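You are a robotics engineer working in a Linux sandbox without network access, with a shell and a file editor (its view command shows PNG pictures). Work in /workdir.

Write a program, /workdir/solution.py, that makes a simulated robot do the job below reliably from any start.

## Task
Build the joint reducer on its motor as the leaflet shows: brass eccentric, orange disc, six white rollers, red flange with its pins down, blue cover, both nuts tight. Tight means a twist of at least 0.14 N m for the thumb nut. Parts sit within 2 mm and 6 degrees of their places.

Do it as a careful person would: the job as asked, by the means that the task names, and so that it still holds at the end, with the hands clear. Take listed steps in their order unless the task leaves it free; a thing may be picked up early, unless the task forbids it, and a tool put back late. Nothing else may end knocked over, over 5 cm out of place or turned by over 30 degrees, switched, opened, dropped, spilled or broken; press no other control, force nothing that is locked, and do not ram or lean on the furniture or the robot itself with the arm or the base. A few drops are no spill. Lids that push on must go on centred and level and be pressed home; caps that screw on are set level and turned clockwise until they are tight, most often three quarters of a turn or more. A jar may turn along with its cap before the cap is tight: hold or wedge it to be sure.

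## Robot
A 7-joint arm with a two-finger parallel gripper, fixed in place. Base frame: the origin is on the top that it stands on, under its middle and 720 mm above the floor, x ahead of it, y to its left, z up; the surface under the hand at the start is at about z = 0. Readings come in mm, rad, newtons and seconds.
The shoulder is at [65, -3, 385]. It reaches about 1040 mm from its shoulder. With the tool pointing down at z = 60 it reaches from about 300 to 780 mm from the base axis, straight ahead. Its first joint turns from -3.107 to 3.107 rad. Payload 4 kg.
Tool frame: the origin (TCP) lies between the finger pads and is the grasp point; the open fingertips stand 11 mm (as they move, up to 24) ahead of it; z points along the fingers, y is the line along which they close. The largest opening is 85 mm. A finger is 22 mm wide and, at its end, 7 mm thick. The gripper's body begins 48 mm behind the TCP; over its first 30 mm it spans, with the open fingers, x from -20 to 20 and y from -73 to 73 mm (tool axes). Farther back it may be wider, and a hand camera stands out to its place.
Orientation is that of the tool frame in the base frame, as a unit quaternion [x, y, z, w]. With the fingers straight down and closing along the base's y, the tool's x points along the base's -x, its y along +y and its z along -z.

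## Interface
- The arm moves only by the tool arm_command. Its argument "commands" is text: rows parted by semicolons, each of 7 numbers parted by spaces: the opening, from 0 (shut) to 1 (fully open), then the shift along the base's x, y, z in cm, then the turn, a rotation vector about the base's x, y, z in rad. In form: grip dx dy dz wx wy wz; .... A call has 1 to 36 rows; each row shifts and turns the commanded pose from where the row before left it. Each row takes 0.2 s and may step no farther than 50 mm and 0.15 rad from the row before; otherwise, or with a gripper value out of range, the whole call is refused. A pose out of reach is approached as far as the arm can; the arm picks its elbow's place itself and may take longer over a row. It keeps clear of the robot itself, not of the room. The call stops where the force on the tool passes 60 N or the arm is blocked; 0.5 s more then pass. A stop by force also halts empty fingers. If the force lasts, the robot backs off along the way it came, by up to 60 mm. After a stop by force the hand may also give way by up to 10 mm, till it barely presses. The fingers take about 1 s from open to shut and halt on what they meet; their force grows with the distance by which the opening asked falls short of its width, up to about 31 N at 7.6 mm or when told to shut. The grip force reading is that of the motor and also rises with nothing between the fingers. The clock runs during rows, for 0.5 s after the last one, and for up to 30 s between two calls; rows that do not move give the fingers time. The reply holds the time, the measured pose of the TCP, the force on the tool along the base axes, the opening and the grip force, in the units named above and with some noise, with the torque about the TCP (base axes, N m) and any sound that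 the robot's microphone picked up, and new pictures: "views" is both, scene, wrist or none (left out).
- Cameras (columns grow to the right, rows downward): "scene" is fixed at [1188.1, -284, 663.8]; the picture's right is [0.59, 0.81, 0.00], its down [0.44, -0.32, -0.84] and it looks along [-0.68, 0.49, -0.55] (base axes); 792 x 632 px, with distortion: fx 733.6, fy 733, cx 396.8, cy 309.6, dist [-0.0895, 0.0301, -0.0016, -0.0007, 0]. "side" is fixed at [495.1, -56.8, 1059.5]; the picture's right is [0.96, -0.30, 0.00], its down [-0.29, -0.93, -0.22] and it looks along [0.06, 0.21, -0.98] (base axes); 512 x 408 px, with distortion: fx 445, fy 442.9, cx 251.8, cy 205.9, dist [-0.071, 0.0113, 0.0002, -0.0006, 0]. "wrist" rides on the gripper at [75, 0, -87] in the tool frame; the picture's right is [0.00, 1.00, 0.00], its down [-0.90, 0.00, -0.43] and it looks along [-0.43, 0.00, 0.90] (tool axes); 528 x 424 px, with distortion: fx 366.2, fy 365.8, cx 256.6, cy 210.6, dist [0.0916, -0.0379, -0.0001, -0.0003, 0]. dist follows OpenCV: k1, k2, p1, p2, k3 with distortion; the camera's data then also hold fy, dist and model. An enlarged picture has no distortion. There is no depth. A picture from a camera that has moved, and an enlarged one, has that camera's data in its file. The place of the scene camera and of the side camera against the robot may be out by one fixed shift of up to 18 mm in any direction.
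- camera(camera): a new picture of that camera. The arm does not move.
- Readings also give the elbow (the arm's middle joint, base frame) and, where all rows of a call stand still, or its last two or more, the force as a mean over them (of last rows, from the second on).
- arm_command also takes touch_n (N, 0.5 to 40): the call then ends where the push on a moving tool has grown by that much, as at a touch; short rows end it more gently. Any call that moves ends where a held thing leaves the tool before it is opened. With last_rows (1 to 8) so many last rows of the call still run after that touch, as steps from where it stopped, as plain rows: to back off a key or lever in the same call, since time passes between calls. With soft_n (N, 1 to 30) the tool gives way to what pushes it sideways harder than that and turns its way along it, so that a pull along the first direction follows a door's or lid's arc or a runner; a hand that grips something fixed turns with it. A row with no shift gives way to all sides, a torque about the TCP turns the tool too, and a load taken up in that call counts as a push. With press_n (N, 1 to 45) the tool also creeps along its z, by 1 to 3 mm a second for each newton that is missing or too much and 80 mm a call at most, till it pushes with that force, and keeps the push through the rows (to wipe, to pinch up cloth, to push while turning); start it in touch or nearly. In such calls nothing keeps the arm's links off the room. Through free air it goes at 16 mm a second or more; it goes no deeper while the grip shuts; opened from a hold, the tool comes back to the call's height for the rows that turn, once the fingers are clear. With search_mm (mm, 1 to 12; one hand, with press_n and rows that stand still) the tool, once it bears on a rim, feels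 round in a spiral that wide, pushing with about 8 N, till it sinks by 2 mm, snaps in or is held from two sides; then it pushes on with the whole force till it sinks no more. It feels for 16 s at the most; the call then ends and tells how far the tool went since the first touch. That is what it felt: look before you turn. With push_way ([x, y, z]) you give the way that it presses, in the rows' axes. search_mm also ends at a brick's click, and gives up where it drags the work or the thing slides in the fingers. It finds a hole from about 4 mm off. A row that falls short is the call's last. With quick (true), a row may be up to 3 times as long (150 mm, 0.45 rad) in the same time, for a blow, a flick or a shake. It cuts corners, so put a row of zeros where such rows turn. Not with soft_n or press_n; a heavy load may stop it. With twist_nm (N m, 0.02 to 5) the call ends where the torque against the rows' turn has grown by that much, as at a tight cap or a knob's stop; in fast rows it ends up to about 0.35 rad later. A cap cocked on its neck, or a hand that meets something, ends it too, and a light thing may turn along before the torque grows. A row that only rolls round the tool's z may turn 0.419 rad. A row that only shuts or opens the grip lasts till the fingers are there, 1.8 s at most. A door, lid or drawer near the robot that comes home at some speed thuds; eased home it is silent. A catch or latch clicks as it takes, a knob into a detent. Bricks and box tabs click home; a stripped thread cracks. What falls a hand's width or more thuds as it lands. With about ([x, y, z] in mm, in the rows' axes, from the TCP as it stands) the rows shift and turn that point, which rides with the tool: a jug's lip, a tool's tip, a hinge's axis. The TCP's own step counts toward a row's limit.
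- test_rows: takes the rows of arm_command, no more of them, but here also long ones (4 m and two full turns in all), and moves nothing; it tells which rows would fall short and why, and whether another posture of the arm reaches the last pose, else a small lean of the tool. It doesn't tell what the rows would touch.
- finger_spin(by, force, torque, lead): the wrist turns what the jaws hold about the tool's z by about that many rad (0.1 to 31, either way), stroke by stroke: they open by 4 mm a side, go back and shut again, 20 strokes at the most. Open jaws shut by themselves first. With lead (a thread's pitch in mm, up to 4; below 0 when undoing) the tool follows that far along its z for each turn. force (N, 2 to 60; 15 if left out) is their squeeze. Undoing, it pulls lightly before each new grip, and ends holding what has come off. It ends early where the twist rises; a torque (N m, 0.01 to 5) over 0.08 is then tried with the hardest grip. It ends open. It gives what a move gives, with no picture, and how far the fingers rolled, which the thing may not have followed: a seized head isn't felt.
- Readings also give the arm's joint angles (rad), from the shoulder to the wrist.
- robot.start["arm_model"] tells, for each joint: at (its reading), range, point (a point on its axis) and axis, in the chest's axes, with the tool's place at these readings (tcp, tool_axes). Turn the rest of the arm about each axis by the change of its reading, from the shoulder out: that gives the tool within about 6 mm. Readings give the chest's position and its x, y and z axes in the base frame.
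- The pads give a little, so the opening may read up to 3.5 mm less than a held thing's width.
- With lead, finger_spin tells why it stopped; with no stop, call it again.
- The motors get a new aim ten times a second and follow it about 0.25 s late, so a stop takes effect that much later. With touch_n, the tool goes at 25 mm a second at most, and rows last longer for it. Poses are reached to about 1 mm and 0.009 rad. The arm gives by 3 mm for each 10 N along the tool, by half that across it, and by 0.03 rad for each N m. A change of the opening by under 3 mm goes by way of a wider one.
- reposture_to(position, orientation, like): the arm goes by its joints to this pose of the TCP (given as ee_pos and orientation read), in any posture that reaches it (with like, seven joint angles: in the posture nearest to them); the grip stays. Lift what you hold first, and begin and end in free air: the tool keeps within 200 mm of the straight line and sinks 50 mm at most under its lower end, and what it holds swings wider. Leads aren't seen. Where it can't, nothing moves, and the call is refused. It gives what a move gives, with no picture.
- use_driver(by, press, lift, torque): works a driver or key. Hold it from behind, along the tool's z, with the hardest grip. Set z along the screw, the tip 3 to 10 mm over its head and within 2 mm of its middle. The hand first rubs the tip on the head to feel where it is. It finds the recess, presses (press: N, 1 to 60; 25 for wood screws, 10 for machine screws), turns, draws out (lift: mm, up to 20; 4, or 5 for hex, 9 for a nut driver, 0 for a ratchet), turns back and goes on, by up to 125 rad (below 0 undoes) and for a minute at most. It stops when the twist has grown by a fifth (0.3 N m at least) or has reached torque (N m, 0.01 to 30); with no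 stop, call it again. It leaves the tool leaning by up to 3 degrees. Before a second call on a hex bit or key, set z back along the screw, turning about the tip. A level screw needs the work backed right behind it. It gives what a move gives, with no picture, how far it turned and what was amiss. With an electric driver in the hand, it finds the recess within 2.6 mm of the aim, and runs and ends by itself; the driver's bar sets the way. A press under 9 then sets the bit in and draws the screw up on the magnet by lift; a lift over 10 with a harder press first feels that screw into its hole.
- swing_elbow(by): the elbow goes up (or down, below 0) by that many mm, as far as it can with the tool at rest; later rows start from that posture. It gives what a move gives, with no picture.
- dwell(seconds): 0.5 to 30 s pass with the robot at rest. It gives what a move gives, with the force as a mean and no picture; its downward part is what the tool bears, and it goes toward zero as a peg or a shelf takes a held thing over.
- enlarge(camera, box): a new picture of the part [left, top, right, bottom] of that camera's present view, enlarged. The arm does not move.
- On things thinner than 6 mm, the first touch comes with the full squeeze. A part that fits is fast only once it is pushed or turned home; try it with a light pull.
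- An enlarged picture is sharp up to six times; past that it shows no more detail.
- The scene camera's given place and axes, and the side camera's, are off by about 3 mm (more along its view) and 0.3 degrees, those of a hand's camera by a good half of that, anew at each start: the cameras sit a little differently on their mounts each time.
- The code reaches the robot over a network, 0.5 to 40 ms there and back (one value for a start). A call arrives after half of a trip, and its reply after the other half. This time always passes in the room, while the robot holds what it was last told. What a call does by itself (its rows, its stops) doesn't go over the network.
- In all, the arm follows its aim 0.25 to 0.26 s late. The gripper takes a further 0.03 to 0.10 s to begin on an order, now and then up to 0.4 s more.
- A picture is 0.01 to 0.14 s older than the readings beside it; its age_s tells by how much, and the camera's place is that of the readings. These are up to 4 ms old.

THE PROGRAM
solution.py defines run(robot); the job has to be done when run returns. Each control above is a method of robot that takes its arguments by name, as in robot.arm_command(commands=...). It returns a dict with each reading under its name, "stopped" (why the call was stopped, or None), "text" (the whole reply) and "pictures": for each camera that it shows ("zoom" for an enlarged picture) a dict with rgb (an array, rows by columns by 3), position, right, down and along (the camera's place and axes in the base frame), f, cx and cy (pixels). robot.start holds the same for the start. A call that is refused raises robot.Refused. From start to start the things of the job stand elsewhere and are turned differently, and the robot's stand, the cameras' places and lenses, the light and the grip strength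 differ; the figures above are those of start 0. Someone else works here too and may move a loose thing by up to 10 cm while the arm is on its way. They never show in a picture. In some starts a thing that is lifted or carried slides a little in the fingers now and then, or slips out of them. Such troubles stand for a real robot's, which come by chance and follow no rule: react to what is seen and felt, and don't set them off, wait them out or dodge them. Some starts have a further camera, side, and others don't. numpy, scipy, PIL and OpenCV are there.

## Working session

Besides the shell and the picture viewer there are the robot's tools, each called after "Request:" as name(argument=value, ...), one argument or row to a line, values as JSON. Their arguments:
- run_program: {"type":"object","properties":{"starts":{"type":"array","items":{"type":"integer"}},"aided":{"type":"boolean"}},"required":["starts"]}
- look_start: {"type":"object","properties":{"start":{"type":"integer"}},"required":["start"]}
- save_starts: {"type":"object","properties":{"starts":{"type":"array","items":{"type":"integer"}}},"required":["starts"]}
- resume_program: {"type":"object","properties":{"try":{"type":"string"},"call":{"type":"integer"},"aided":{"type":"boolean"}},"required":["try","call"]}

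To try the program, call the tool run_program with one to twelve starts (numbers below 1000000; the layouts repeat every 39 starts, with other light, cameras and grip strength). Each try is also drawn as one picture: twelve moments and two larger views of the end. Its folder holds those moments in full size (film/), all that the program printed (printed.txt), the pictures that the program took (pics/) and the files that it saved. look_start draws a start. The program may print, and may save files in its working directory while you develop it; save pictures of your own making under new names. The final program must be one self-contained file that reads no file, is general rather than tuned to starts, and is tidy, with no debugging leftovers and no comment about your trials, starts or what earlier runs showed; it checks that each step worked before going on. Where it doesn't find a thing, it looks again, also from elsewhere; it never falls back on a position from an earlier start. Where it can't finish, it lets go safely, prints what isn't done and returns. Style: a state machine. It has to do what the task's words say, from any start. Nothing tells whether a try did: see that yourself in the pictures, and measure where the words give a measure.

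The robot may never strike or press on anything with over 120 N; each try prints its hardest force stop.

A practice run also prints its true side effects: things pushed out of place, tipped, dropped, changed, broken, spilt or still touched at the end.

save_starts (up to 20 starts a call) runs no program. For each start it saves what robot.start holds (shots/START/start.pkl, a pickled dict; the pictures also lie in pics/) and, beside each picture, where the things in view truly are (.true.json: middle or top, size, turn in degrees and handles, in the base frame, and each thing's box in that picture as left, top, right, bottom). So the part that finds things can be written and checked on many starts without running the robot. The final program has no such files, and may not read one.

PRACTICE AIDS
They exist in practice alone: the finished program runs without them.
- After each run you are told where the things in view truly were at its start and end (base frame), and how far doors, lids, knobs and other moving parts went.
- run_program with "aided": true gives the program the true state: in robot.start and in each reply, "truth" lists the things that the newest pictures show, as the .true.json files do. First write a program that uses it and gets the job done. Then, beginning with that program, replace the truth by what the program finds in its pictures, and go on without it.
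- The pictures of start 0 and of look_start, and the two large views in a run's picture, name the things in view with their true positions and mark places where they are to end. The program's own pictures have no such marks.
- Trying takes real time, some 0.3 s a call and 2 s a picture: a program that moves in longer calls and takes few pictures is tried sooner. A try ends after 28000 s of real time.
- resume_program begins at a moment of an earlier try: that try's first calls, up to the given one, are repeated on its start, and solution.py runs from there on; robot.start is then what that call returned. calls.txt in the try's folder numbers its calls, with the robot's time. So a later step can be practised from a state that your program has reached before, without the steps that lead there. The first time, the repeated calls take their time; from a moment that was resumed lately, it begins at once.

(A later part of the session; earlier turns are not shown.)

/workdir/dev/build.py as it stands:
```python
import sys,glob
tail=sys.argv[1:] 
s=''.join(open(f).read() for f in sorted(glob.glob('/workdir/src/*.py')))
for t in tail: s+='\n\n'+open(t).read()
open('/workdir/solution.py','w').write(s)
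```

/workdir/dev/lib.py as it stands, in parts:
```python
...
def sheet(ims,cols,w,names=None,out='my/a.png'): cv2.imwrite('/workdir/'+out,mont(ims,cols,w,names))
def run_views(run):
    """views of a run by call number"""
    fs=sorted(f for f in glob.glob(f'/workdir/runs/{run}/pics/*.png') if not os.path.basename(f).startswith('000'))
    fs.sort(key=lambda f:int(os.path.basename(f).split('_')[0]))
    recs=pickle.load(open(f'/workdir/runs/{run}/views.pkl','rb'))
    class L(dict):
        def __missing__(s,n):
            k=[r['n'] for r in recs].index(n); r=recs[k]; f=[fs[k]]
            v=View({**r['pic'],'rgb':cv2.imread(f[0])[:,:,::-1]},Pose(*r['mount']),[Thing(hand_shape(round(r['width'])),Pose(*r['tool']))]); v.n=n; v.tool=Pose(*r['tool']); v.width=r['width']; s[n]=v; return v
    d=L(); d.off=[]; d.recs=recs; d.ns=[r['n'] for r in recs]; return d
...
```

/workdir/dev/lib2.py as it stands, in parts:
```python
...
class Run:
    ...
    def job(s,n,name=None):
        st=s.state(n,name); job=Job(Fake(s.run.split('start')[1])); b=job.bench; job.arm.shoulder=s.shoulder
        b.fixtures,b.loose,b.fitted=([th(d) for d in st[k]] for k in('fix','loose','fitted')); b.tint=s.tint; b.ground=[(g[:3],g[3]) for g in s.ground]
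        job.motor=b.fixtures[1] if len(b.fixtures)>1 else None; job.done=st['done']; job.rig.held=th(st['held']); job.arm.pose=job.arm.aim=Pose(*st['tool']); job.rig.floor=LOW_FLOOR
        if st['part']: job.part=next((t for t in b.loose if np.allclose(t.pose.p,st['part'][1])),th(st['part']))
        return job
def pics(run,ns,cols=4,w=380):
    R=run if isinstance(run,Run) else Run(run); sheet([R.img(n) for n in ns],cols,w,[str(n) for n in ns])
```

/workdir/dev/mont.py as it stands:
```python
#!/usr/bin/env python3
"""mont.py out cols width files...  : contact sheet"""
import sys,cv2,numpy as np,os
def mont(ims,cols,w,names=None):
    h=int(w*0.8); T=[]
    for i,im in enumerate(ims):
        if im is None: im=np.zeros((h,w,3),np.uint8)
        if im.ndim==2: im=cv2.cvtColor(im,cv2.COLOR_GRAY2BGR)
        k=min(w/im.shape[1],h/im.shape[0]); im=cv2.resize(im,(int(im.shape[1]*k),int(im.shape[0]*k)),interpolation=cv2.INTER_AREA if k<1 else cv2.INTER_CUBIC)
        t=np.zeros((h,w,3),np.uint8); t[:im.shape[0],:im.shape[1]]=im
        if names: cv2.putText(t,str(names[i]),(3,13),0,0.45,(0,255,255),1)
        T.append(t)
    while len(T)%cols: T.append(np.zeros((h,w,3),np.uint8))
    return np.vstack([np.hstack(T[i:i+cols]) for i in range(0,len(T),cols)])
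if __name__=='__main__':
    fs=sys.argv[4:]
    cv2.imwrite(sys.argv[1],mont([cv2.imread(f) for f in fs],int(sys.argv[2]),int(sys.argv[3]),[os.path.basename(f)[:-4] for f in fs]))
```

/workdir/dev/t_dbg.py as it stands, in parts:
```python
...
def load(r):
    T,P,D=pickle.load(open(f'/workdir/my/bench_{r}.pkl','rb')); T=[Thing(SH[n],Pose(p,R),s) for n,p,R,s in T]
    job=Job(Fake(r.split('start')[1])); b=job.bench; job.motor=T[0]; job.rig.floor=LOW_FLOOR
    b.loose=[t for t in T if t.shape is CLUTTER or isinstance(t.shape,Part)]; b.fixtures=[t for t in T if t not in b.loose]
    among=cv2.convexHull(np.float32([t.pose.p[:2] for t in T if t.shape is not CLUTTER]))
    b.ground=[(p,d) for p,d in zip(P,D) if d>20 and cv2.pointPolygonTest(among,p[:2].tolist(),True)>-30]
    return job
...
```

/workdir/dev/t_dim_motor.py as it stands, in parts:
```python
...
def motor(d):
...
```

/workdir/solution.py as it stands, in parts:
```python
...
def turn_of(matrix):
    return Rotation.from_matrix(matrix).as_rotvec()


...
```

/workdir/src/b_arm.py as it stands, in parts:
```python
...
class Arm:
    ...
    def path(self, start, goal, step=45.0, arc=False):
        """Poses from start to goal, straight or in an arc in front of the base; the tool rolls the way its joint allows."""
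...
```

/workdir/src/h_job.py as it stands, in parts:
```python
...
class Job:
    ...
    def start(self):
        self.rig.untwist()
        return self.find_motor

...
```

Request:
run_program(
  starts=[465,466,467,468,469,470,471,472],
)

```text
start 465: the program ran to its end; ended at 997 s after 490 calls; force stops 0; side effects: none; picture: runs/045_start465/film.png
truly, at the start (base frame, mm): brass eccentric middle [380.0, -129.0, 6.0], turned -133.0 degrees; lobed disc middle [730.0, -237.0, 22.0], turned -48.0 degrees; ring roller middle [606.0, -82.0, 10.0], turned 99.0 degrees; ring roller middle [607.0, -178.0, 18.0], turned 105.0 degrees; ring roller middle [387.0, -253.0, 10.0], turned 7.0 degrees; ring roller middle [599.0, -219.0, 18.0], turned -113.0 degrees; ring roller middle [561.0, -95.0, 10.0], turned 96.0 degrees; ring roller middle [315.0, -80.0, 10.0], turned -171.0 degrees; output flange middle [570.0, -382.0, 20.0], turned 105.0 degrees; reducer cover middle [867.0, -323.0, 9.0], turned 92.0 degrees; thumb nut middle [505.0, -294.0, 13.0], turned -50.0 degrees; thumb nut middle [546.0, 0.0, 13.0], turned 160.0 degrees
truly, at the end (base frame, mm): brass eccentric middle [553.0, -193.0, 78.0], turned -44.0 degrees; lobed disc middle [552.0, -191.0, 77.0], turned -45.0 degrees; ring roller middle [575.0, -215.0, 82.0], turned 89.0 degrees; ring roller middle [528.0, -167.0, 82.0], turned 60.0 degrees; ring roller middle [560.0, -159.0, 82.0], turned 143.0 degrees; ring roller middle [520.0, -200.0, 82.0], turned 80.0 degrees; ring roller middle [543.0, -223.0, 82.0], turned -53.0 degrees; ring roller middle [583.0, -183.0, 82.0], turned 10.0 degrees; output flange middle [551.0, -191.0, 95.0], turned -45.0 degrees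; reducer cover middle [551.0, -191.0, 101.0], turned -45.0 degrees; thumb nut middle [575.0, -214.0, 111.0], turned -136.0 degrees; thumb nut middle [528.0, -168.0, 111.0], turned 88.0 degrees; disc holder middle [703.0, -252.0, 11.0], turned -63.0 degrees; reducer leaflet middle [720.0, 26.0, 133.0], turned -42.0 degrees; peg holder middle [442.0, -67.0, 8.0], turned -45.0 degrees
The reducer is built.

start 466: the program ran to its end; ended at 983 s after 492 calls; force stops 0; side effects: none; picture: runs/045_start466/film.png
truly, at the start (base frame, mm): brass eccentric middle [790.0, 389.0, 6.0], turned 66.0 degrees; lobed disc middle [690.0, 247.0, 22.0], turned 11.0 degrees; ring roller middle [314.0, 303.0, 10.0], turned 158.0 degrees; ring roller middle [495.0, 174.0, 10.0], turned 39.0 degrees; ring roller middle [399.0, 149.0, 10.0], turned -31.0 degrees; ring roller middle [359.0, 175.0, 7.0], turned -178.0 degrees; ring roller middle [364.0, 25.0, 10.0], turned 121.0 degrees; ring roller middle [520.0, 101.0, 10.0], turned 101.0 degrees; output flange middle [546.0, 353.0, 20.0], turned 33.0 degrees; reducer cover middle [745.0, 57.0, 9.0], turned 74.0 degrees; thumb nut middle [720.0, 376.0, 13.0], turned -149.0 degrees; thumb nut middle [278.0, 193.0, 13.0], turned -103.0 degrees; peg holder middle [410.0, 265.0, 8.0], turned 0.0 degrees; reducer leaflet middle [560.0, 550.0, 133.0], turned 8.0 degrees; power connector middle [245.0, 240.0, 11.0], turned -5.0 degrees
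truly, at the end (base frame, mm): brass eccentric middle [577.0, 255.0, 78.0], turned -1.0 degrees; lobed disc middle [576.0, 254.0, 77.0], turned 72.0 degrees; ring roller middle [608.0, 255.0, 82.0], turned -22.0 degrees; ring roller middle [542.0, 255.0, 82.0], turned -65.0 degrees; ring roller middle [592.0, 227.0, 82.0], turned -30.0 degrees; ring roller middle [558.0, 284.0, 82.0], turned -131.0 degrees; ring roller middle [591.0, 283.0, 82.0], turned 1.0 degrees; ring roller middle [558.0, 227.0, 82.0], turned 87.0 degrees; output flange middle [575.0, 255.0, 95.0], turned -72.0 degrees; reducer cover middle [575.0, 255.0, 101.0], turned 61.0 degrees; thumb nut middle [542.0, 255.0, 111.0], turned 101.0 degrees; thumb nut middle [608.0, 255.0, 111.0], turned -166.0 degrees; disc holder middle [689.0, 216.0, 11.0], turned -4.0 degrees; reducer leaflet middle [560.0, 550.0, 133.0], turned 8.0 degrees; peg holder middle [410.0, 265.0, 8.0], turned 0.0 degrees
The reducer is built.

start 467: the program ran to its end; ended at 1064 s after 529 calls; force stops 0; side effects: none; picture: runs/045_start467/film.png
truly, at the start (base frame, mm): brass eccentric middle [818.0, 369.0, 6.0], turned -151.0 degrees; lobed disc middle [699.0, 236.0, 22.0], turned 4.0 degrees; ring roller middle [566.0, 49.0, 10.0], turned -63.0 degrees; ring roller middle [417.0, 264.0, 19.0], turned -157.0 degrees; ring roller middle [479.0, 255.0, 10.0], turned -17.0 degrees; ring roller middle [497.0, 63.0, 10.0], turned -79.0 degrees; ring roller middle [392.0, 226.0, 19.0], turned -120.0 degrees; ring roller middle [529.0, 274.0, 7.0], turned 180.0 degrees; output flange middle [543.0, 313.0, 20.0], turned -74.0 degrees; reducer cover middle [773.0, 15.0, 9.0], turned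 -3.0 degrees; thumb nut middle [790.0, 257.0, 13.0], turned 85.0 degrees; thumb nut middle [461.0, 309.0, 13.0], turned 73.0 degrees; plug-in relay middle [195.0, 260.0, 17.0], turned 6.0 degrees; power connector middle [245.0, 190.0, 11.0], turned -5.0 degrees; peg holder middle [388.0, 194.0, 8.0], turned 15.0 degrees; motor connector middle [190.0, 175.0, 11.0], turned 3.0 degrees
truly, at the end (base frame, mm): brass eccentric middle [577.0, 205.0, 78.0], turned 1.0 degrees; lobed disc middle [577.0, 203.0, 77.0], turned 72.0 degrees; ring roller middle [558.0, 177.0, 82.0], turned -170.0 degrees; ring roller middle [558.0, 233.0, 82.0], turned -142.0 degrees; ring roller middle [542.0, 205.0, 82.0], turned -107.0 degrees; ring roller middle [591.0, 176.0, 82.0], turned -123.0 degrees; ring roller middle [608.0, 205.0, 82.0], turned -90.0 degrees; ring roller middle [591.0, 233.0, 82.0], turned 26.0 degrees; output flange middle [575.0, 205.0, 95.0], turned -144.0 degrees; reducer cover middle [575.0, 205.0, 101.0], turned -1.0 degrees; thumb nut middle [608.0, 205.0, 111.0], turned -56.0 degrees; thumb nut middle [542.0, 205.0, 111.0], turned 48.0 degrees; disc holder middle [695.0, 205.0, 11.0], turned -11.0 degrees; reducer leaflet middle [550.0, 482.0, 133.0], turned 1.0 degrees; peg holder middle [388.0, 194.0, 8.0], turned 15.0 degrees
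The reducer is built.

start 468: the program ran to its end; ended at 1044 s after 518 calls; force stops 0; side effects: none; picture: runs/045_start468/film.png
truly, at the start (base frame, mm): brass eccentric middle [751.0, 115.0, 6.0], turned -28.0 degrees; lobed disc middle [683.0, 250.0, 22.0], turned 22.0 degrees; ring roller middle [462.0, 140.0, 10.0], turned 72.0 degrees; ring roller middle [266.0, 295.0, 7.0], turned -101.0 degrees; ring roller middle [685.0, 379.0, 10.0], turned 113.0 degrees; ring roller middle [355.0, 83.0, 10.0], turned 11.0 degrees; ring roller middle [428.0, 113.0, 10.0], turned -74.0 degrees; ring roller middle [543.0, 113.0, 10.0], turned -31.0 degrees; output flange middle [555.0, 312.0, 20.0], turned 3.0 degrees; reducer cover middle [858.0, 305.0, 9.0], turned 78.0 degrees; thumb nut middle [478.0, 56.0, 13.0], turned -5.0 degrees; thumb nut middle [633.0, 360.0, 13.0], turned 2.0 degrees
truly, at the end (base frame, mm): brass eccentric middle [528.0, 205.0, 78.0], turned 2.0 degrees; lobed disc middle [527.0, 204.0, 77.0], turned 72.0 degrees; ring roller middle [492.0, 205.0, 82.0], turned 28.0 degrees; ring roller middle [508.0, 233.0, 82.0], turned -56.0 degrees; ring roller middle [558.0, 205.0, 82.0], turned 27.0 degrees; ring roller middle [541.0, 234.0, 82.0], turned -109.0 degrees; ring roller middle [541.0, 176.0, 82.0], turned 47.0 degrees; ring roller middle [508.0, 176.0, 82.0], turned 164.0 degrees; output flange middle [525.0, 205.0, 95.0], turned -72.0 degrees; reducer cover middle [526.0, 205.0, 101.0], turned 120.0 degrees; thumb nut middle [492.0, 205.0, 111.0], turned -43.0 degrees; thumb nut middle [558.0, 205.0, 111.0], turned -74.0 degrees; disc holder middle [689.0, 219.0, 11.0], turned 7.0 degrees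; reducer leaflet middle [435.0, 493.0, 133.0], turned 0.0 degrees; peg holder middle [341.0, 255.0, 8.0], turned -14.0 degrees
The reducer is built.

start 469: the program ran to its end; ended at 1888 s after 908 calls; force stops 0; side effects: none; picture: runs/045_start469/film.png
truly, at the start (base frame, mm): brass eccentric middle [536.0, 68.0, 6.0], turned -64.0 degrees; lobed disc middle [686.0, 254.0, 22.0], turned 12.0 degrees; ring roller middle [615.0, 205.0, 10.0], turned -22.0 degrees; ring roller middle [672.0, 365.0, 10.0], turned -139.0 degrees; ring roller middle [262.0, 94.0, 10.0], turned -30.0 degrees; ring roller middle [276.0, 349.0, 10.0], turned 33.0 degrees; ring roller middle [488.0, 384.0, 10.0], turned 146.0 degrees; ring roller middle [527.0, 365.0, 10.0], turned -70.0 degrees; output flange middle [807.0, 55.0, 20.0], turned -132.0 degrees; reducer cover middle [797.0, 274.0, 9.0], turned -69.0 degrees; thumb nut middle [592.0, 313.0, 13.0], turned -88.0 degrees; thumb nut middle [384.0, 44.0, 13.0], turned 82.0 degrees
truly, at the end (base frame, mm): brass eccentric middle [527.0, 205.0, 78.0], turned -2.0 degrees; lobed disc middle [526.0, 204.0, 77.0], turned 68.0 degrees; ring roller middle [492.0, 205.0, 82.0], turned -36.0 degrees; ring roller middle [558.0, 205.0, 82.0], turned 164.0 degrees; ring roller middle [508.0, 234.0, 82.0], turned -59.0 degrees; ring roller middle [541.0, 234.0, 82.0], turned 50.0 degrees; ring roller middle [542.0, 176.0, 82.0], turned -97.0 degrees; ring roller middle [508.0, 176.0, 82.0], turned 100.0 degrees; output flange middle [525.0, 205.0, 95.0], turned -146.0 degrees; reducer cover middle [525.0, 206.0, 101.0], turned -180.0 degrees; thumb nut middle [492.0, 205.0, 111.0], turned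 -100.0 degrees; thumb nut middle [558.0, 205.0, 111.0], turned 44.0 degrees; disc holder middle [686.0, 223.0, 11.0], turned -3.0 degrees; peg holder middle [360.0, 215.0, 8.0], turned 0.0 degrees; reducer leaflet middle [608.0, 515.0, 133.0], turned 0.0 degrees
The reducer is built.

start 470: the program ran to its end; ended at 907 s after 433 calls; force stops 0; side effects: none; picture: runs/045_start470/film.png
truly, at the start (base frame, mm): brass eccentric middle [467.0, 408.0, 6.0], turned 113.0 degrees; lobed disc middle [695.0, 305.0, 22.0], turned 5.0 degrees; ring roller middle [651.0, 391.0, 10.0], turned 106.0 degrees; ring roller middle [485.0, 110.0, 10.0], turned 111.0 degrees; ring roller middle [578.0, 263.0, 18.0], turned -23.0 degrees; ring roller middle [424.0, 374.0, 10.0], turned -144.0 degrees; ring roller middle [286.0, 342.0, 10.0], turned -143.0 degrees; ring roller middle [320.0, 151.0, 10.0], turned -45.0 degrees; output flange middle [767.0, 146.0, 20.0], turned 120.0 degrees; reducer cover middle [819.0, 378.0, 9.0], turned -175.0 degrees; thumb nut middle [551.0, 384.0, 13.0], turned -115.0 degrees; thumb nut middle [339.0, 402.0, 13.0], turned -98.0 degrees; peg holder middle [360.0, 265.0, 8.0], turned 0.0 degrees; power connector middle [195.0, 240.0, 11.0], turned -5.0 degrees; plug-in relay middle [145.0, 310.0, 17.0], turned 6.0 degrees; motor connector middle [140.0, 225.0, 11.0], turned 3.0 degrees
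truly, at the end (base frame, mm): brass eccentric middle [528.0, 255.0, 78.0], turned -1.0 degrees; lobed disc middle [527.0, 253.0, 77.0], turned 72.0 degrees; ring roller middle [558.0, 255.0, 82.0], turned 106.0 degrees; ring roller middle [508.0, 226.0, 82.0], turned 6.0 degrees; ring roller middle [492.0, 255.0, 82.0], turned -128.0 degrees; ring roller middle [542.0, 227.0, 82.0], turned 144.0 degrees; ring roller middle [509.0, 283.0, 82.0], turned -129.0 degrees; ring roller middle [542.0, 284.0, 82.0], turned 45.0 degrees; output flange middle [525.0, 255.0, 95.0], turned 1.0 degrees; reducer cover middle [525.0, 255.0, 101.0], turned -120.0 degrees; thumb nut middle [492.0, 255.0, 111.0], turned -150.0 degrees; thumb nut middle [558.0, 255.0, 111.0], turned -152.0 degrees; disc holder middle [692.0, 273.0, 11.0], turned -10.0 degrees; reducer leaflet middle [558.0, 542.0, 133.0], turned 2.0 degrees; peg holder middle [360.0, 265.0, 8.0], turned 0.0 degrees
The reducer is built.

start 471: the program ran to its end; ended at 1074 s after 572 calls; force stops 0; side effects: none; picture: runs/045_start471/film.png
truly, at the start (base frame, mm): brass eccentric middle [815.0, 203.0, 6.0], turned 100.0 degrees; lobed disc middle [655.0, 183.0, 22.0], turned -14.0 degrees; ring roller middle [397.0, 371.0, 10.0], turned -132.0 degrees; ring roller middle [382.0, 60.0, 10.0], turned -177.0 degrees; ring roller middle [424.0, 440.0, 10.0], turned 78.0 degrees; ring roller middle [255.0, 353.0, 10.0], turned -44.0 degrees; ring roller middle [323.0, 119.0, 10.0], turned 91.0 degrees; ring roller middle [471.0, 164.0, 10.0], turned 44.0 degrees; output flange middle [545.0, 400.0, 20.0], turned 42.0 degrees; reducer cover middle [830.0, 394.0, 9.0], turned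 58.0 degrees; thumb nut middle [274.0, 304.0, 11.0], turned 63.0 degrees; thumb nut middle [522.0, 90.0, 13.0], turned -71.0 degrees; peg holder middle [360.0, 265.0, 8.0], turned 0.0 degrees; disc holder middle [641.0, 154.0, 11.0], turned -29.0 degrees; reducer leaflet middle [446.0, 574.0, 133.0], turned -1.0 degrees; power connector middle [195.0, 240.0, 11.0], turned -5.0 degrees
truly, at the end (base frame, mm): brass eccentric middle [528.0, 255.0, 78.0], turned 1.0 degrees; lobed disc middle [527.0, 254.0, 77.0], turned 72.0 degrees; ring roller middle [509.0, 227.0, 82.0], turned 102.0 degrees; ring roller middle [542.0, 227.0, 82.0], turned 108.0 degrees; ring roller middle [558.0, 255.0, 82.0], turned 107.0 degrees; ring roller middle [541.0, 284.0, 82.0], turned -16.0 degrees; ring roller middle [492.0, 255.0, 82.0], turned -59.0 degrees; output flange middle [525.0, 255.0, 95.0], turned -71.0 degrees; reducer cover middle [525.0, 255.0, 101.0], turned 0.0 degrees; thumb nut middle [558.0, 255.0, 111.0], turned -53.0 degrees; thumb nut middle [492.0, 255.0, 111.0], turned -107.0 degrees; disc holder middle [641.0, 154.0, 11.0], turned -29.0 degrees; peg holder middle [360.0, 265.0, 8.0], turned 0.0 degrees; reducer leaflet middle [446.0, 574.0, 133.0], turned -1.0 degrees
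The reducer is built.

start 472: the program ran to its end; ended at 906 s after 432 calls; force stops 0; side effects: none; picture: runs/045_start472/film.png
truly, at the start (base frame, mm): brass eccentric middle [535.0, 399.0, 6.0], turned 71.0 degrees; lobed disc middle [696.0, 182.0, 22.0], turned -20.0 degrees; ring roller middle [525.0, 126.0, 10.0], turned 73.0 degrees; ring roller middle [301.0, 146.0, 19.0], turned 81.0 degrees; ring roller middle [485.0, 376.0, 10.0], turned 109.0 degrees; ring roller middle [213.0, 177.0, 10.0], turned -88.0 degrees; ring roller middle [453.0, -13.0, 10.0], turned 2.0 degrees; ring roller middle [474.0, 151.0, 10.0], turned -60.0 degrees; output flange middle [665.0, 389.0, 20.0], turned -73.0 degrees; reducer cover middle [821.0, 367.0, 9.0], turned 158.0 degrees; thumb nut middle [438.0, 363.0, 13.0], turned -16.0 degrees; thumb nut middle [238.0, 320.0, 13.0], turned 61.0 degrees; plug-in relay middle [145.0, 310.0, 17.0], turned 6.0 degrees; power connector middle [195.0, 240.0, 11.0], turned -5.0 degrees; peg holder middle [342.0, 217.0, 8.0], turned 8.0 degrees; motor connector middle [140.0, 225.0, 11.0], turned 3.0 degrees
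truly, at the end (base frame, mm): brass eccentric middle [528.0, 255.0, 78.0], turned 2.0 degrees; lobed disc middle [527.0, 254.0, 77.0], turned 72.0 degrees; ring roller middle [509.0, 226.0, 82.0], turned -46.0 degrees; ring roller middle [558.0, 255.0, 82.0], turned 81.0 degrees; ring roller middle [541.0, 226.0, 82.0], turned 50.0 degrees; ring roller middle [509.0, 284.0, 82.0], turned -43.0 degrees; ring roller middle [542.0, 283.0, 82.0], turned -102.0 degrees; ring roller middle [492.0, 255.0, 82.0], turned -165.0 degrees; output flange middle [525.0, 255.0, 95.0], turned -143.0 degrees; reducer cover middle [526.0, 255.0, 101.0], turned 120.0 degrees; thumb nut middle [492.0, 255.0, 111.0], turned -53.0 degrees; thumb nut middle [558.0, 255.0, 111.0], turned 24.0 degrees; disc holder middle [679.0, 155.0, 11.0], turned -35.0 degrees; reducer leaflet middle [479.0, 553.0, 133.0], turned 6.0 degrees; peg holder middle [342.0, 215.0, 8.0], turned 8.0 degrees
The reducer is built.
```

```bash
cd /workdir; ls runs/044_start457; head -c 600 runs/044_start457/calls.txt; echo; grep -n "finger_spin" runs/044_start457/calls.txt | cut -c1-250; grep -c "left the tool" runs/04[45]_*/calls.txt; grep -c "left the tool" runs/040_start427/calls.txt
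```

```text
calls.txt
film
film.png
pics
printed.txt
solution.py
1 1.0 s arm_command
2 6.7 s reposture_to
3 11.5 s arm_command
4 11.5 s camera
5 11.7 s enlarge
6 12.6 s enlarge
7 16.2 s arm_command
8 16.2 s camera
9 16.4 s enlarge
10 17.3 s enlarge
11 22.1 s arm_command
12 22.2 s camera
13 22.4 s enlarge
14 23.3 s enlarge
15 28.4 s arm_command
16 30.0 s dwell
17 30.9 s arm_command
18 30.9 s camera
19 31.1 s enlarge
20 34.9 s arm_command
21 36.4 s dwell
22 36.4 s enlarge
23 36.6 s enlarge
24 40.0 s arm_command
25 41.6 s dwell
26 43.3 s arm_command
27 43.3 s enlarge
28 43.5 s enlarge
29 49.3 s arm_command
30 49.4 s enlarge
31 49.5 s enlarge
32 53.7 s arm_comm
621:621 940.0 s finger_spin
622:622 1011.9 s finger_spin
623:623 1061.0 s finger_spin
674:674 1204.0 s finger_spin
675:675 1276.0 s finger_spin
676:676 1326.6 s finger_spin
runs/044_start457/calls.txt:0
runs/044_start458/calls.txt:0
runs/044_start459/calls.txt:0
runs/044_start460/calls.txt:0
runs/044_start461/calls.txt:0
runs/044_start462/calls.txt:0
runs/044_start463/calls.txt:0
runs/044_start464/calls.txt:0
runs/045_start465/calls.txt:0
runs/045_start466/calls.txt:0
runs/045_start467/calls.txt:0
runs/045_start468/calls.txt:0
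runs/045_start469/calls.txt:0
runs/045_start470/calls.txt:0
runs/045_start471/calls.txt:0
runs/045_start472/calls.txt:0
0
```

```bash
cd /workdir; ls runs/045_start471/pics | head -8; cat runs/045_start471/pics/$(ls runs/045_start471/pics | grep json | sed -n 8p) | head -c 700; echo; cd dev; cat > lib3.py <<'E'
from lib import *
import json
class Plain:
    def __init__(s,run):
        s.calls=[l.split() for l in open(f'/workdir/runs/{run}/calls.txt')]
        fs=[f for f in glob.glob(f'/workdir/runs/{run}/pics/*.png') if not os.path.basename(f).startswith('000') and 'scene' not in f and 'side' not in f]
        s.fs=sorted(fs,key=lambda f:int(os.path.basename(f).split('_')[0])); s.ns=[int(c[0]) for c in s.calls if c[3] in('camera','enlarge')]
        s.code=''.join({'camera':'c','enlarge':'E','finger_spin':'S'}.get(c[3],'.') for c in s.calls)
    def img(s,n): return cv2.imread(s.fs[s.ns.index(n)])
    def cam(s,n): return json.load(open(s.fs[s.ns.index(n)][:-3]+'json'))
E
python3 - <<'E'
from lib3 import *
import re
for run in sorted(os.listdir('/workdir/runs')):
    if run[:3] in('044','045'):
        P=Plain(run); print(run,len(P.fs),len(P.ns),[m.start()+1 for m in re.finditer('EEE',P.code)],'spins',[len(m[0]) for m in re.finditer('S+',P.code)])
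P=Plain('045_start471'); ns=P.ns[-44::2][:12]
sheet([P.img(n) for n in ns],6,215,[str(n) for n in ns])
E
```

```text
000_scene.json
000_scene.png
000_side.json
000_side.png
000_wrist.json
000_wrist.png
005_wrist.json
005_wrist.png
{"position": [560.3, 274.2, 443.5], "right": [0.4759, -0.8796, 0.0059], "down": [-0.8626, -0.4653, 0.1986], "along": [-0.1719, -0.0996, -0.9801], "f": 874.7, "cx": 280.5, "cy": 333.7, "age_s": 0.133}
044_start457 197 197 [33, 37, 41, 45, 50, 54, 58, 362, 386] spins [3, 3]
044_start458 150 150 [16, 20, 24, 28, 32, 36, 40, 416] spins [3, 3]
044_start459 172 172 [27, 31, 35, 39, 43, 48, 52, 157] spins [3, 3]
044_start460 145 145 [16, 20, 24, 28, 32, 36, 40] spins [3, 3]
044_start461 166 166 [20, 24, 29, 34, 38, 42, 46, 160] spins [3, 3]
044_start462 187 187 [27, 31, 35, 39, 43, 47, 51, 544] spins [3, 3]
044_start463 150 150 [28, 32, 36, 40, 44, 48] spins [3, 3]
044_start464 145 145 [16, 20, 25, 29, 33, 37, 41] spins [3, 3]
045_start465 142 142 [17, 21, 25, 29, 33, 37, 41] spins [3, 3]
045_start466 149 149 [21, 25, 29, 33, 37, 41, 45] spins [3, 3]
045_start467 162 162 [17, 22, 26, 30, 35, 40, 44, 332, 336, 340, 344, 348, 352, 356] spins [3, 3]
045_start468 140 140 [16, 20, 24, 28, 32, 36, 40] spins [3, 3]
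045_start469 228 228 [17, 22, 26, 31, 35, 39, 43, 219] spins [4, 3]
045_start470 137 137 [20, 24, 28, 32, 36, 40, 44] spins [3, 3]
045_start471 166 166 [20, 24, 28, 32, 36, 40, 44, 436, 442, 462] spins [3, 3]
045_start472 136 136 [20, 24, 28, 32, 36, 40, 44] spins [3, 3]
```

View /workdir/my/a.png

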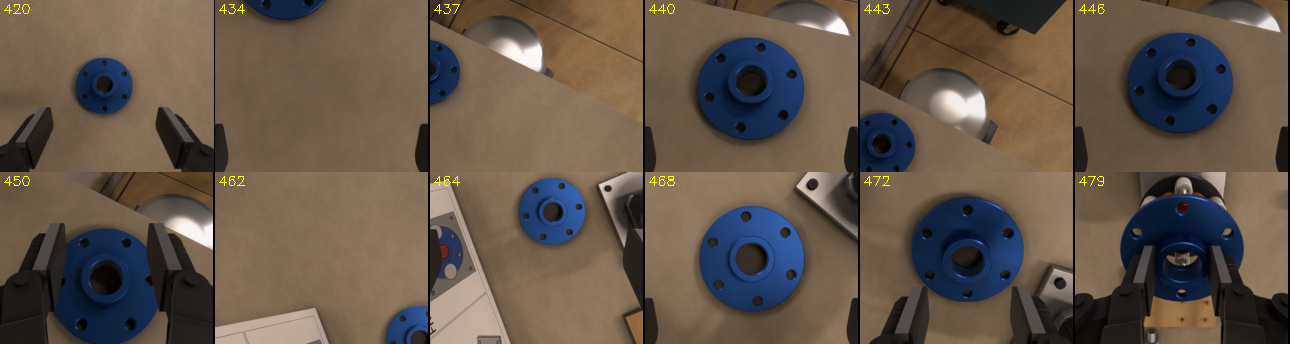

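```bash
cd /workdir/dev; python3 - <<'E'
from lib3 import *
import shutil
P=Plain('045_start471'); ns=[n for n in P.ns if 380<n<418][-4:]
sheet([P.img(n) for n in ns],4,300,[str(n) for n in ns]); shutil.copy('/workdir/my/a.png','/workdir/my/b.png')
P=Plain('045_start469'); ns=[n for n in P.ns if n>200]; print(len(ns)); ns=ns[::3][:56]
sheet([P.img(n) for n in ns],8,165,[str(n) for n in ns])
print(P.code[300:])
E
```

```text
163
........E.Ec..E......E...E.E.........E...........E............E.Ec..E......E..E.E..........E.E...........E.Ec..E......E..E.E.E........E..........E.Ec..E...E..E.E........E..E.Ec..E......E..E.E.E...........E.E...........E...........E.Ec..E......E..E.......E..E.Ec..E.....E..E.........E.Ec..E......E..E........E..E..........E...E.Ec.E..E.....E..E........E.Ec.E..E......E..E.E..........E...............E..........E.Ec.E..E...E..E.E.........EE..E.Ec..E...E..E.......E.Ec..E....E...E..E........E..E.Ec..E......E..E.E...........E.E..........SSSS.E..E.Ec..E.....E..E.........E.Ec..E....E...E.E...........E.....SSS.E.
```

View /workdir/my/b.png

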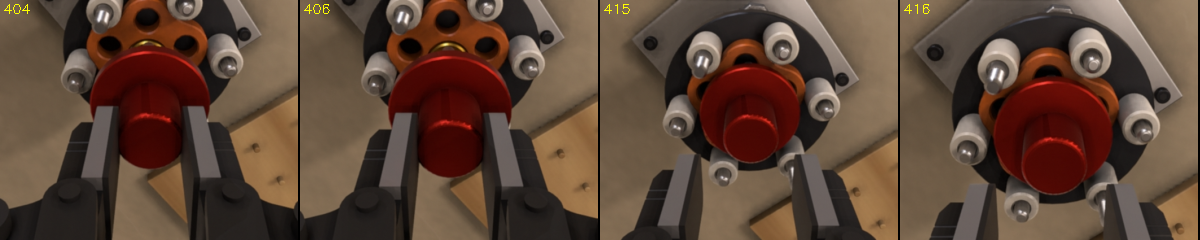

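View /workdir/my/a.png

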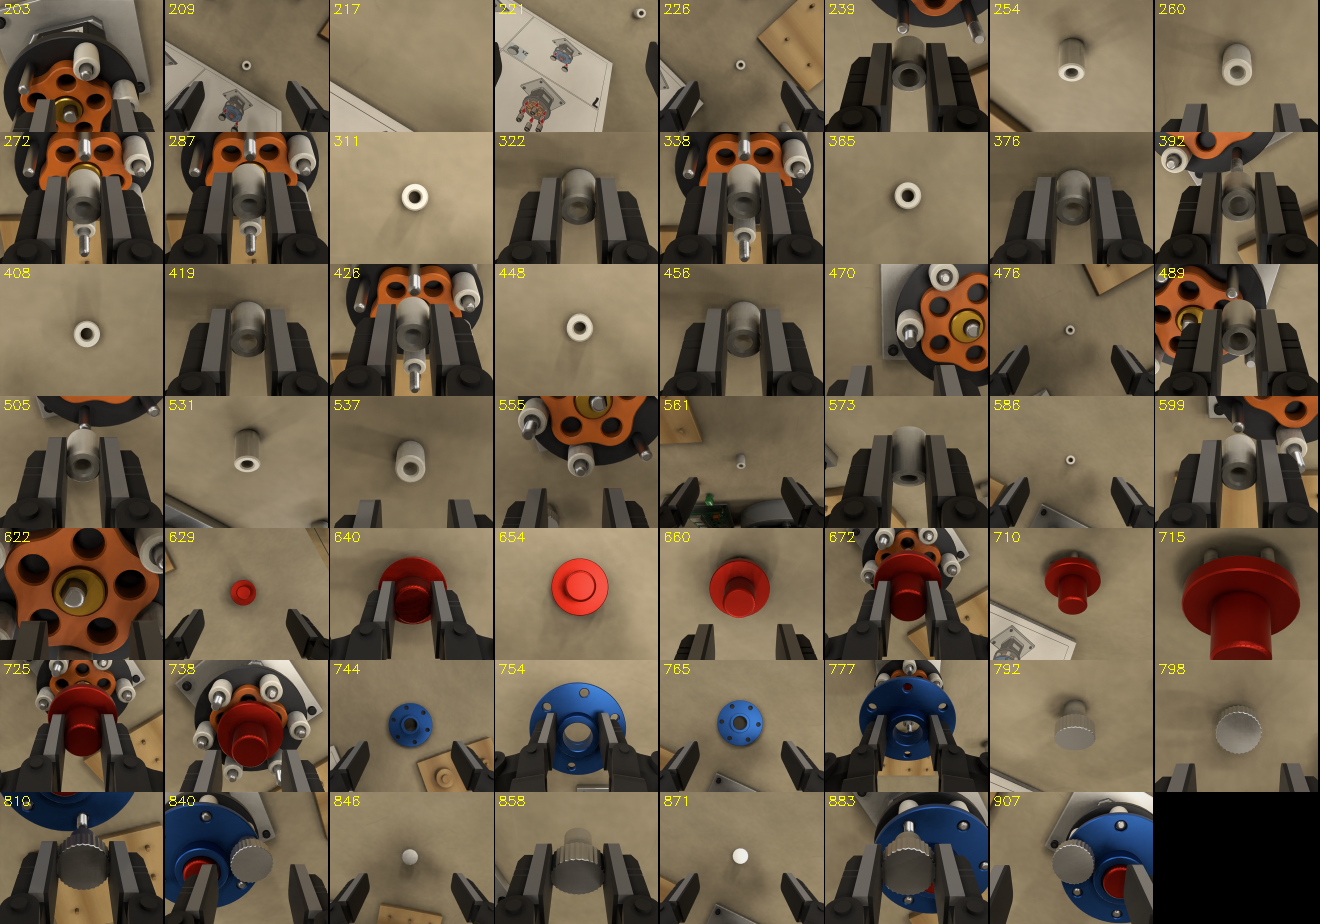

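```bash
cd /workdir; python3 dev/build.py dev/hooks.py
```

```text
(no output)
```

Request:
run_program(
  starts=[469],
  aided=true,
)

```text
start 469: the program ran to its end; ended at 2017 s after 1215 calls; force stops 0; side effects: none; picture: runs/046_start469/film.png
truly, at the start (base frame, mm): brass eccentric middle [536.0, 68.0, 6.0], turned -64.0 degrees; lobed disc middle [686.0, 254.0, 22.0], turned 12.0 degrees; ring roller middle [615.0, 205.0, 10.0], turned -22.0 degrees; ring roller middle [672.0, 365.0, 10.0], turned -139.0 degrees; ring roller middle [262.0, 94.0, 10.0], turned -30.0 degrees; ring roller middle [276.0, 349.0, 10.0], turned 33.0 degrees; ring roller middle [488.0, 384.0, 10.0], turned 146.0 degrees; ring roller middle [527.0, 365.0, 10.0], turned -70.0 degrees; output flange middle [807.0, 55.0, 20.0], turned -132.0 degrees; reducer cover middle [797.0, 274.0, 9.0], turned -69.0 degrees; thumb nut middle [592.0, 313.0, 13.0], turned -88.0 degrees; thumb nut middle [384.0, 44.0, 13.0], turned 82.0 degrees
truly, at the end (base frame, mm): brass eccentric middle [527.0, 205.0, 78.0], turned -13.0 degrees; lobed disc middle [527.0, 203.0, 77.0], turned 103.0 degrees; ring roller middle [492.0, 205.0, 82.0], turned 41.0 degrees; ring roller middle [450.0, 346.0, 10.0], turned -170.0 degrees; ring roller middle [262.0, 94.0, 10.0], turned -30.0 degrees; ring roller middle [276.0, 349.0, 10.0], turned 33.0 degrees; ring roller middle [541.0, 177.0, 92.0], turned -146.0 degrees; ring roller middle [508.0, 176.0, 82.0], turned -161.0 degrees; output flange middle [807.0, 55.0, 20.0], turned -132.0 degrees; reducer cover middle [797.0, 274.0, 9.0], turned -69.0 degrees; thumb nut middle [592.0, 313.0, 13.0], turned -88.0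 degrees; thumb nut middle [384.0, 44.0, 13.0], turned 82.0 degrees; reducer leaflet middle [608.0, 515.0, 133.0], turned 0.0 degrees; peg holder middle [360.0, 215.0, 8.0], turned 0.0 degrees; power connector middle [195.0, 190.0, 11.0], turned -5.0 degrees; plug-in relay middle [145.0, 260.0, 17.0], turned 6.0 degrees
Not done: roller, roller, roller, roller, flange, cover, nut, nut
calls 1215 cpu 117 1:insert:the hand met something 2:insert:oller does not go home 2:insert:oller does not go home 2:insert:oller does not go home 2:insert:oller does not go home 2:insert:oller does not go home 2:insert:oller does not go home 4:insert:oller does not go home 4:insert:oller does not go home 4:set_down:the hand met something 4:set_down:the hand met something 4:set_down:the hand met something 4:insert:o
```

```bash
cd /workdir && grep -E "held|insert|arm_command|carry" runs/046_start469/log.txt | sed -e 's/the force on the tool changed.*//' -e "s/'push_way': \[0, 0, -1\], //" -e 's/arm_command//' -e 's/  */ /g' | cut -c1-150 | head -64
```

```text
 held 60 [-0.7 -0.1 21.8] d [-0.9 -0.1 -0.1] [0. 0. 0.6] s0.67 w17.6 err[-0.6 -0.4 0.1] truetilt 0
 held 64 [-0.7 -0.1 21.7] d [ 0.1 -0. -0.1] [0.1 0. 0.5] s0.70 w17.6 err[-0.5 -0.6 0.6] truetilt 0
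62-64 [0] carry 0s 
 70 {'touch_n': 8} p [530.1 204.5 118.3] w 17.6 | stopped in row 3: 
 71 {'press_n': 12, 'search_mm': 3} p [526.5 206.2 100.2] w 17.6 | stopped in row 3: it sank and bears again, or is held from two sides; the commanded
64-72 [0] insert 0s [-2.9 1.9 0.1]
 held 90 [ 2.6 0.4 18.1] d [ 0.5 -0. -0. ] [ 0. -0.3 -2.3] s0.21 w54.5 err[ 2. -2.8 -0.1] truetilt 0
 held 93 [ 2.4 0.3 15.9] d [-0.2 -0.2 -2.2] [ 0. -7.8 1.8] s0.30 w54.5 err[2.8 0.6 2.5] truetilt 1
91-93 [1] carry 0s 
 held 95 [ 2. 0.1 14.3] d [-0.4 -0.1 -1.6] [ 0.1 10.1 0.9] s0.50 w54.5 err[ 1.8 -2. 3.3] truetilt 1
 99 {'touch_n': 3} p [688.3 256.9 40.4] w 54.5 | stopped in row 4: 
 held 116 [ 0.5 -0.4 17.7] d [-2.1 -0.4 -0.2] [-0.2 -1. 0.5] s0.70 w54.6 err[ 1.6 0.3 -0. ] truetilt 0
 held 119 [ 0.5 0.2 17.4] d [ 0. 0.6 -0.2] [ 0.4 -0. 0.1] s0.67 w54.6 err[ 0.1 0.5 -0.1] truetilt 1
117-119 [1] carry 0s 
 121 {'touch_n': 6} p [528.7 206.3 119.1] w 54.6 | stopped in row 3: 
119-121 [1] insert 0s !!! Trouble: the hand met something
 held 125 [ 0.5 0.2 17.4] d [ 0. -0. -0.1] [ 0.2 -0.1 -0. ] s0.68 w54.6 err[ 0.8 -0.2 0.9] truetilt 1
 131 {'touch_n': 3} p [577.4 57.6 23.3] w 54.6 | stopped in row 4: 
 held 149 [ 1.6 -0.3 18. ] d [-1.6 -0.6 -0.2] [-0.2 -0.9 0.5] s0.72 w54.4 err[0.9 0. 0.1] truetilt 0
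 held 152 [ 1.6 0.3 17.8] d [ 0. 0.6 -0.1] [ 0.4 0.1 -0. ] s0.66 w54.4 err[-0.2 0.5 0.3] truetilt 1
150-152 [1] carry 0s 
 158 {'touch_n': 8} p [526.7 205.5 107.7] w 54.4 | stopped in row 2: 
 159 {'press_n': 12, 'search_mm': 3} p [523.7 205.6 95.4] w 54.4 | stopped in row 3: it sank and bears again, or is held from two sides; the commanded
152-160 [1] insert 0s [-3.6 0.3 0.2]
 held 177 [-0.2 -0.3 26.4] d [ 0.1 -0.3 -0. ] [ 0.1 -0. 0. ] s0.20 w14.0 err[ 2.4 -0.5 0. ] truetilt 1
 held 180 [-0.2 -0.3 24.8] d [-0. -0. -1.6] [ 0.1 -3.6 -0. ] s0.23 w14.0 err[-4. 0.7 1.9] truetilt 1
 held 182 [-0.1 -0.3 21.7] d [ 0.1 0. -3. ] [0.1 8.5 0. ] s0.39 w14.0 err[2.9 0.1 4.7] truetilt 4
178-182 [2] carry 2s 
 held 184 [-0.1 -0.3 21.9] d [0. 0. 0.1] [0. 0.4 0. ] s0.44 w14.0 err[ 3. -0.8 3.9] truetilt 5
 191 {'touch_n': 3} p [581.2 79.7 37. ] w 14.0 | stopped in row 3: 
 held 207 [ 0.2 -0.2 26.9] d [ 0.2 -0.2 0. ] [ 0.1 -0.1 -0. ] s0.22 w13.9 err[ 1.9 0.4 -0. ] truetilt 0
 held 210 [ 0.2 -0.2 27.5] d [ 0. -0. 0.6] [ 0. 8.9 -0. ] s0.20 w13.9 err[-1.2 -3.6 -0.6] truetilt 0
 held 212 [-0.1 -0.4 26. ] d [-0.3 -0.2 -1.5] [-0. 3.3 -0. ] s0.32 w13.9 err[-3.3 1.9 0.1] truetilt 9
 held 214 [-0.1 -0.3 26.2] d [0. 0.1 0.1] [ 0. 1.7 -0. ] s0.36 w13.9 err[-4.1 1. -0.1] truetilt 12
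208-214 [2] carry 3s 
 219 {'touch_n': 8} p [488.2 208.5 146. ] w 13.9 | stopped in row 3: 
 220 {'press_n': 12, 'search_mm': 3} p [495. 205.3 118.9] w 13.9 | stopped in row 3: it sank and bears again, or is held from two sides; the commanded
 221 {'press_n': 12, 'search_mm': 3} p [491.7 201.4 118.3] w 13.9 | stopped in row 3: it sank and bears again, or is held from two sides; the commande
214-221 [2] insert 0s !!! Trouble: the roller does not go home
 held 224 [-0.1 -0.4 26.1] d [-0.1 -0. -0.1] [-0. -0.4 0. ] s0.32 w13.9 err[-3.2 1.3 -0.5] truetilt 14
222-224 [2] carry 1s 
 227 {'touch_n': 8} p [489.8 209.4 146. ] w 13.9 | stopped in row 3: 
 228 {'press_n': 12, 'search_mm': 3} p [494.4 203.6 118.7] w 13.9 | stopped in row 3: it sank and bears again, or is held from two sides; the commande
 229 {'press_n': 12, 'search_mm': 3} p [495.8 195. 118.1] w 13.9 | 
224-230 [2] insert 0s !!! Trouble: the roller does not go home
 held 234 [-0.1 -0.3 26.2] d [0. 0.1 0.1] [-0. 0.8 -0. ] s0.35 w13.9 err[ 1.2 1.6 -0.1] truetilt 13
 244 {'touch_n': 3} p [526.5 84.6 37. ] w 13.9 | stopped in row 4: 
 held 260 [-1. -0.3 26.9] d [-0.8 -0.3 -0. ] [ 0.1 -0. 0. ] s0.23 w13.8 err[1.5 0.2 0.1] truetilt 1
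 held 263 [-1. -0.4 27.6] d [-0. -0.1 0.7] [-0.1 12.5 0. ] s0.26 w13.8 err[-1.8 2. -1.2] truetilt 1
 held 265 [-0.9 -0.3 27.7] d [0. 0.1 0.2] [-0.1 1. 0. ] s0.34 w13.8 err[-1.7 0.1 -1. ] truetilt 13
261-265 [2] carry 2s 
 269 {'touch_n': 8} p [487.9 209.7 146.2] w 13.8 | stopped in row 4: 
 270 {'press_n': 12, 'search_mm': 3} p [492.2 201.7 118. ] w 13.8 | stopped in row 3: it sank and bears again, or is held from two sides; the commande
 271 {'press_n': 12, 'search_mm': 3} p [491.7 199.5 117.8] w 13.8 | stopped in row 3: it sank and bears again, or is held from two sides; the commande
265-271 [2] insert 0s !!! Trouble: the roller does not go home
 held 274 [-1. -0.3 27.5] d [-0.1 0.1 -0.2] [-0. 0.4 0. ] s0.33 w13.8 err[-2. 0.2 -1.1] truetilt 12
272-274 [2] carry 1s 
 280 {'touch_n': 8} p [488.8 210.5 146. ] w 13.8 | stopped in row 3: 
 281 {'press_n': 12, 'search_mm': 3} p [491.3 201.5 117.8] w 13.8 | stopped in row 3: it sank and bears again, or is held from two sides; the commande
 282 {'press_n': 12, 'search_mm': 3} p [497. 194.6 118.3] w 13.8 | 
274-283 [2] insert 0s !!! Trouble: the roller does not go home
 held 286 [-1. -0.2 27.5] d [-0. 0. -0.] [ 0. 1.2 -0. ] s0.34 w13.8 err[-0.7 0.5 -1.8] truetilt 10
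 295 {'touch_n': 3} p [580.3 30.8 36.8] w 13.8 | stopped in row 3: 
 held 311 [-0.6 -0. 27.3] d [-0.5 -0. -0.1] [0. 0.4 0. ] s0.22 w13.3 err[ 0.9 -0.3 0.1] truetilt 0
```

```bash
cd /workdir && cp my/solution_044.py solution.py; head -12 runs/046_start469/log.txt | cut -c1-200; grep ident runs/046_start469/log.txt | head -14 | cut -c1-130; cd dev; export OMP_NUM_THREADS=1 OPENBLAS_NUM_THREADS=1; python3 - <<'E'
from lib2 import *
np.set_printoptions(precision=1,suppress=True)
rows=[]
for run in sorted(os.listdir('/workdir/runs')):
    if run[:3] in('039','040','041','042','043','046'):
        R=Run(run); m=R.recs[-1]['mount']; rows.append([*m[0],*np.degrees(turn_of(m[1]))])
rows=np.array(rows); np.set_printoptions(precision=2)
print('std',rows[:-1].std(0),'mean',rows[:-1].mean(0),'max',abs(rows[:-1]).max(0)); print('469',rows[-1])
R=Run('046_start469'); j=R.job(100); print(j.motor.pose.p,np.degrees(j.motor.pose.yaw))
pics(R,R.ns[:8]+[90,177,207,260],4,300)
E
```

```text
   UNTWIST [ 493.2 -182.5  353.7] [ 0.1  0.5  0.7  1.5 -0.3  1.3 -2.4]
0-2 [0] start 0s 
2-5 [0] find_motor 2s 
5-14 [0] measure_motor 1s 
   stock + cove[796 273   9]t0s86 disc[687 254  21]t0s90 flan[806  54  20]t0s83 ecce[535  67   6]t0s77 nut[383  43  12]t0s70 nut[592 312  14]t0s66 roll[526 364  11]t0s77 roll[487 383  11]t0s75 roll[67
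14-44 [0] survey 9s moto[524 204   0]t0s100 leaf[607 418   0]t0s75 leaf[ -7 432   0]t0s82 peg [359 214   0]t0s79 disc[685 222   0]t0s74 ground3439
44-44 [0] choose 0s ecce[535  67   6]t0s77
   ident [48, 46] ecce[535  67   6]t0s65 d [0.2 0.2 0.3] err[-0.9 -0.8 -0. ] truetilt 0
44-49 [0] inspect 0s 
49-49 [0] plan 0s seat=True lean0 m1.75 w18 o27 h[ 0.   0.  21.9]
   held 60 [-0.7 -0.1 21.8] d [-0.9 -0.1 -0.1] [0.  0.  0.6] s0.67 w17.6 err[-0.6 -0.4  0.1] truetilt 0
49-62 [0] pick 0s 
   ident [48, 46] ecce[535  67   6]t0s65 d [0.2 0.2 0.3] err[-0.9 -0.8 -0. ] truetilt 0
   ident [79, 77] disc[687 254  22]t0s80 d [0.3 0.1 1.2] err[ 1.4 -0.1  0.4] truetilt 0
   ident [106, 104] disc[688 256  22]t0s81 d [ 1.2  1.1 -4.2] err[ 0.9 -0.4 -0.4] truetilt 0
   ident [138, 136] disc[578  56   4]t0s80 d [ 2.7 -0.3 -1.5] err[ 0.7  0.9 -0.9] truetilt 0
   ident [167, 165] roll[614 204  10]t0s64 d [ 0.2 -0.   0.4] err[-0.8 -1.   0.4] truetilt 0
   ident [198, 196] roll[575  81  10]t0s69 d [-1.9  1.  -4.9] err[-1.2 -0.2  0.1] truetilt 0
   ident [251, 249] roll[517  76   9]t0s56 d [-2.2 -4.5 -1.7] err[-0.9 -1.4 -0.5] truetilt 0
   ident [302, 300] roll[577  21  10]t0s71 d [ 1.1 -2.1  0. ] err[-1.4 -1.3  0.1] truetilt 0
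   ident [357, 355] roll[483 312  10]t0s72 d [ 2.6 -0.7 -2.5] err[-1.  -1.4  0.3] truetilt 0
   ident [382, 380] roll[526 365  10]t0s71 d [ 0.1  1.3 -1.1] err[-1.3 -0.1 -0.4] truetilt 0
   ident [414, 412] roll[487 384  10]t0s73 d [-0.1 -0.1 -0.8] err[-0.9 -0.1 -0.1] truetilt 0
   ident [464, 462] roll[579  80  10]t0s69 d [ 1.9  0.3 -2.1] err[-0.4 -0.1  0. ] truetilt 0
   ident [512, 510] roll[575  80  10]t0s70 d [-1.2 -0.3 -4. ] err[-0.7 -1.   0.1] truetilt 0
   ident [543, 541] roll[577  26  10]t0s68 d [ 0.6  2.  -4. ] err[-0.9 -0.8  0. ] truetilt 0
std [0.91 1.13 2.39 0.1  0.09 0.08] mean [ 0.29  0.45 -0.33  0.01  0.03  0.01] max [3.46 2.6  5.15 0.26 0.27 0.23]
469 [-0.62  3.81  2.07 -0.04  0.03  0.11]
[524.14 204.39   0.  ] -179.9694886067445
```

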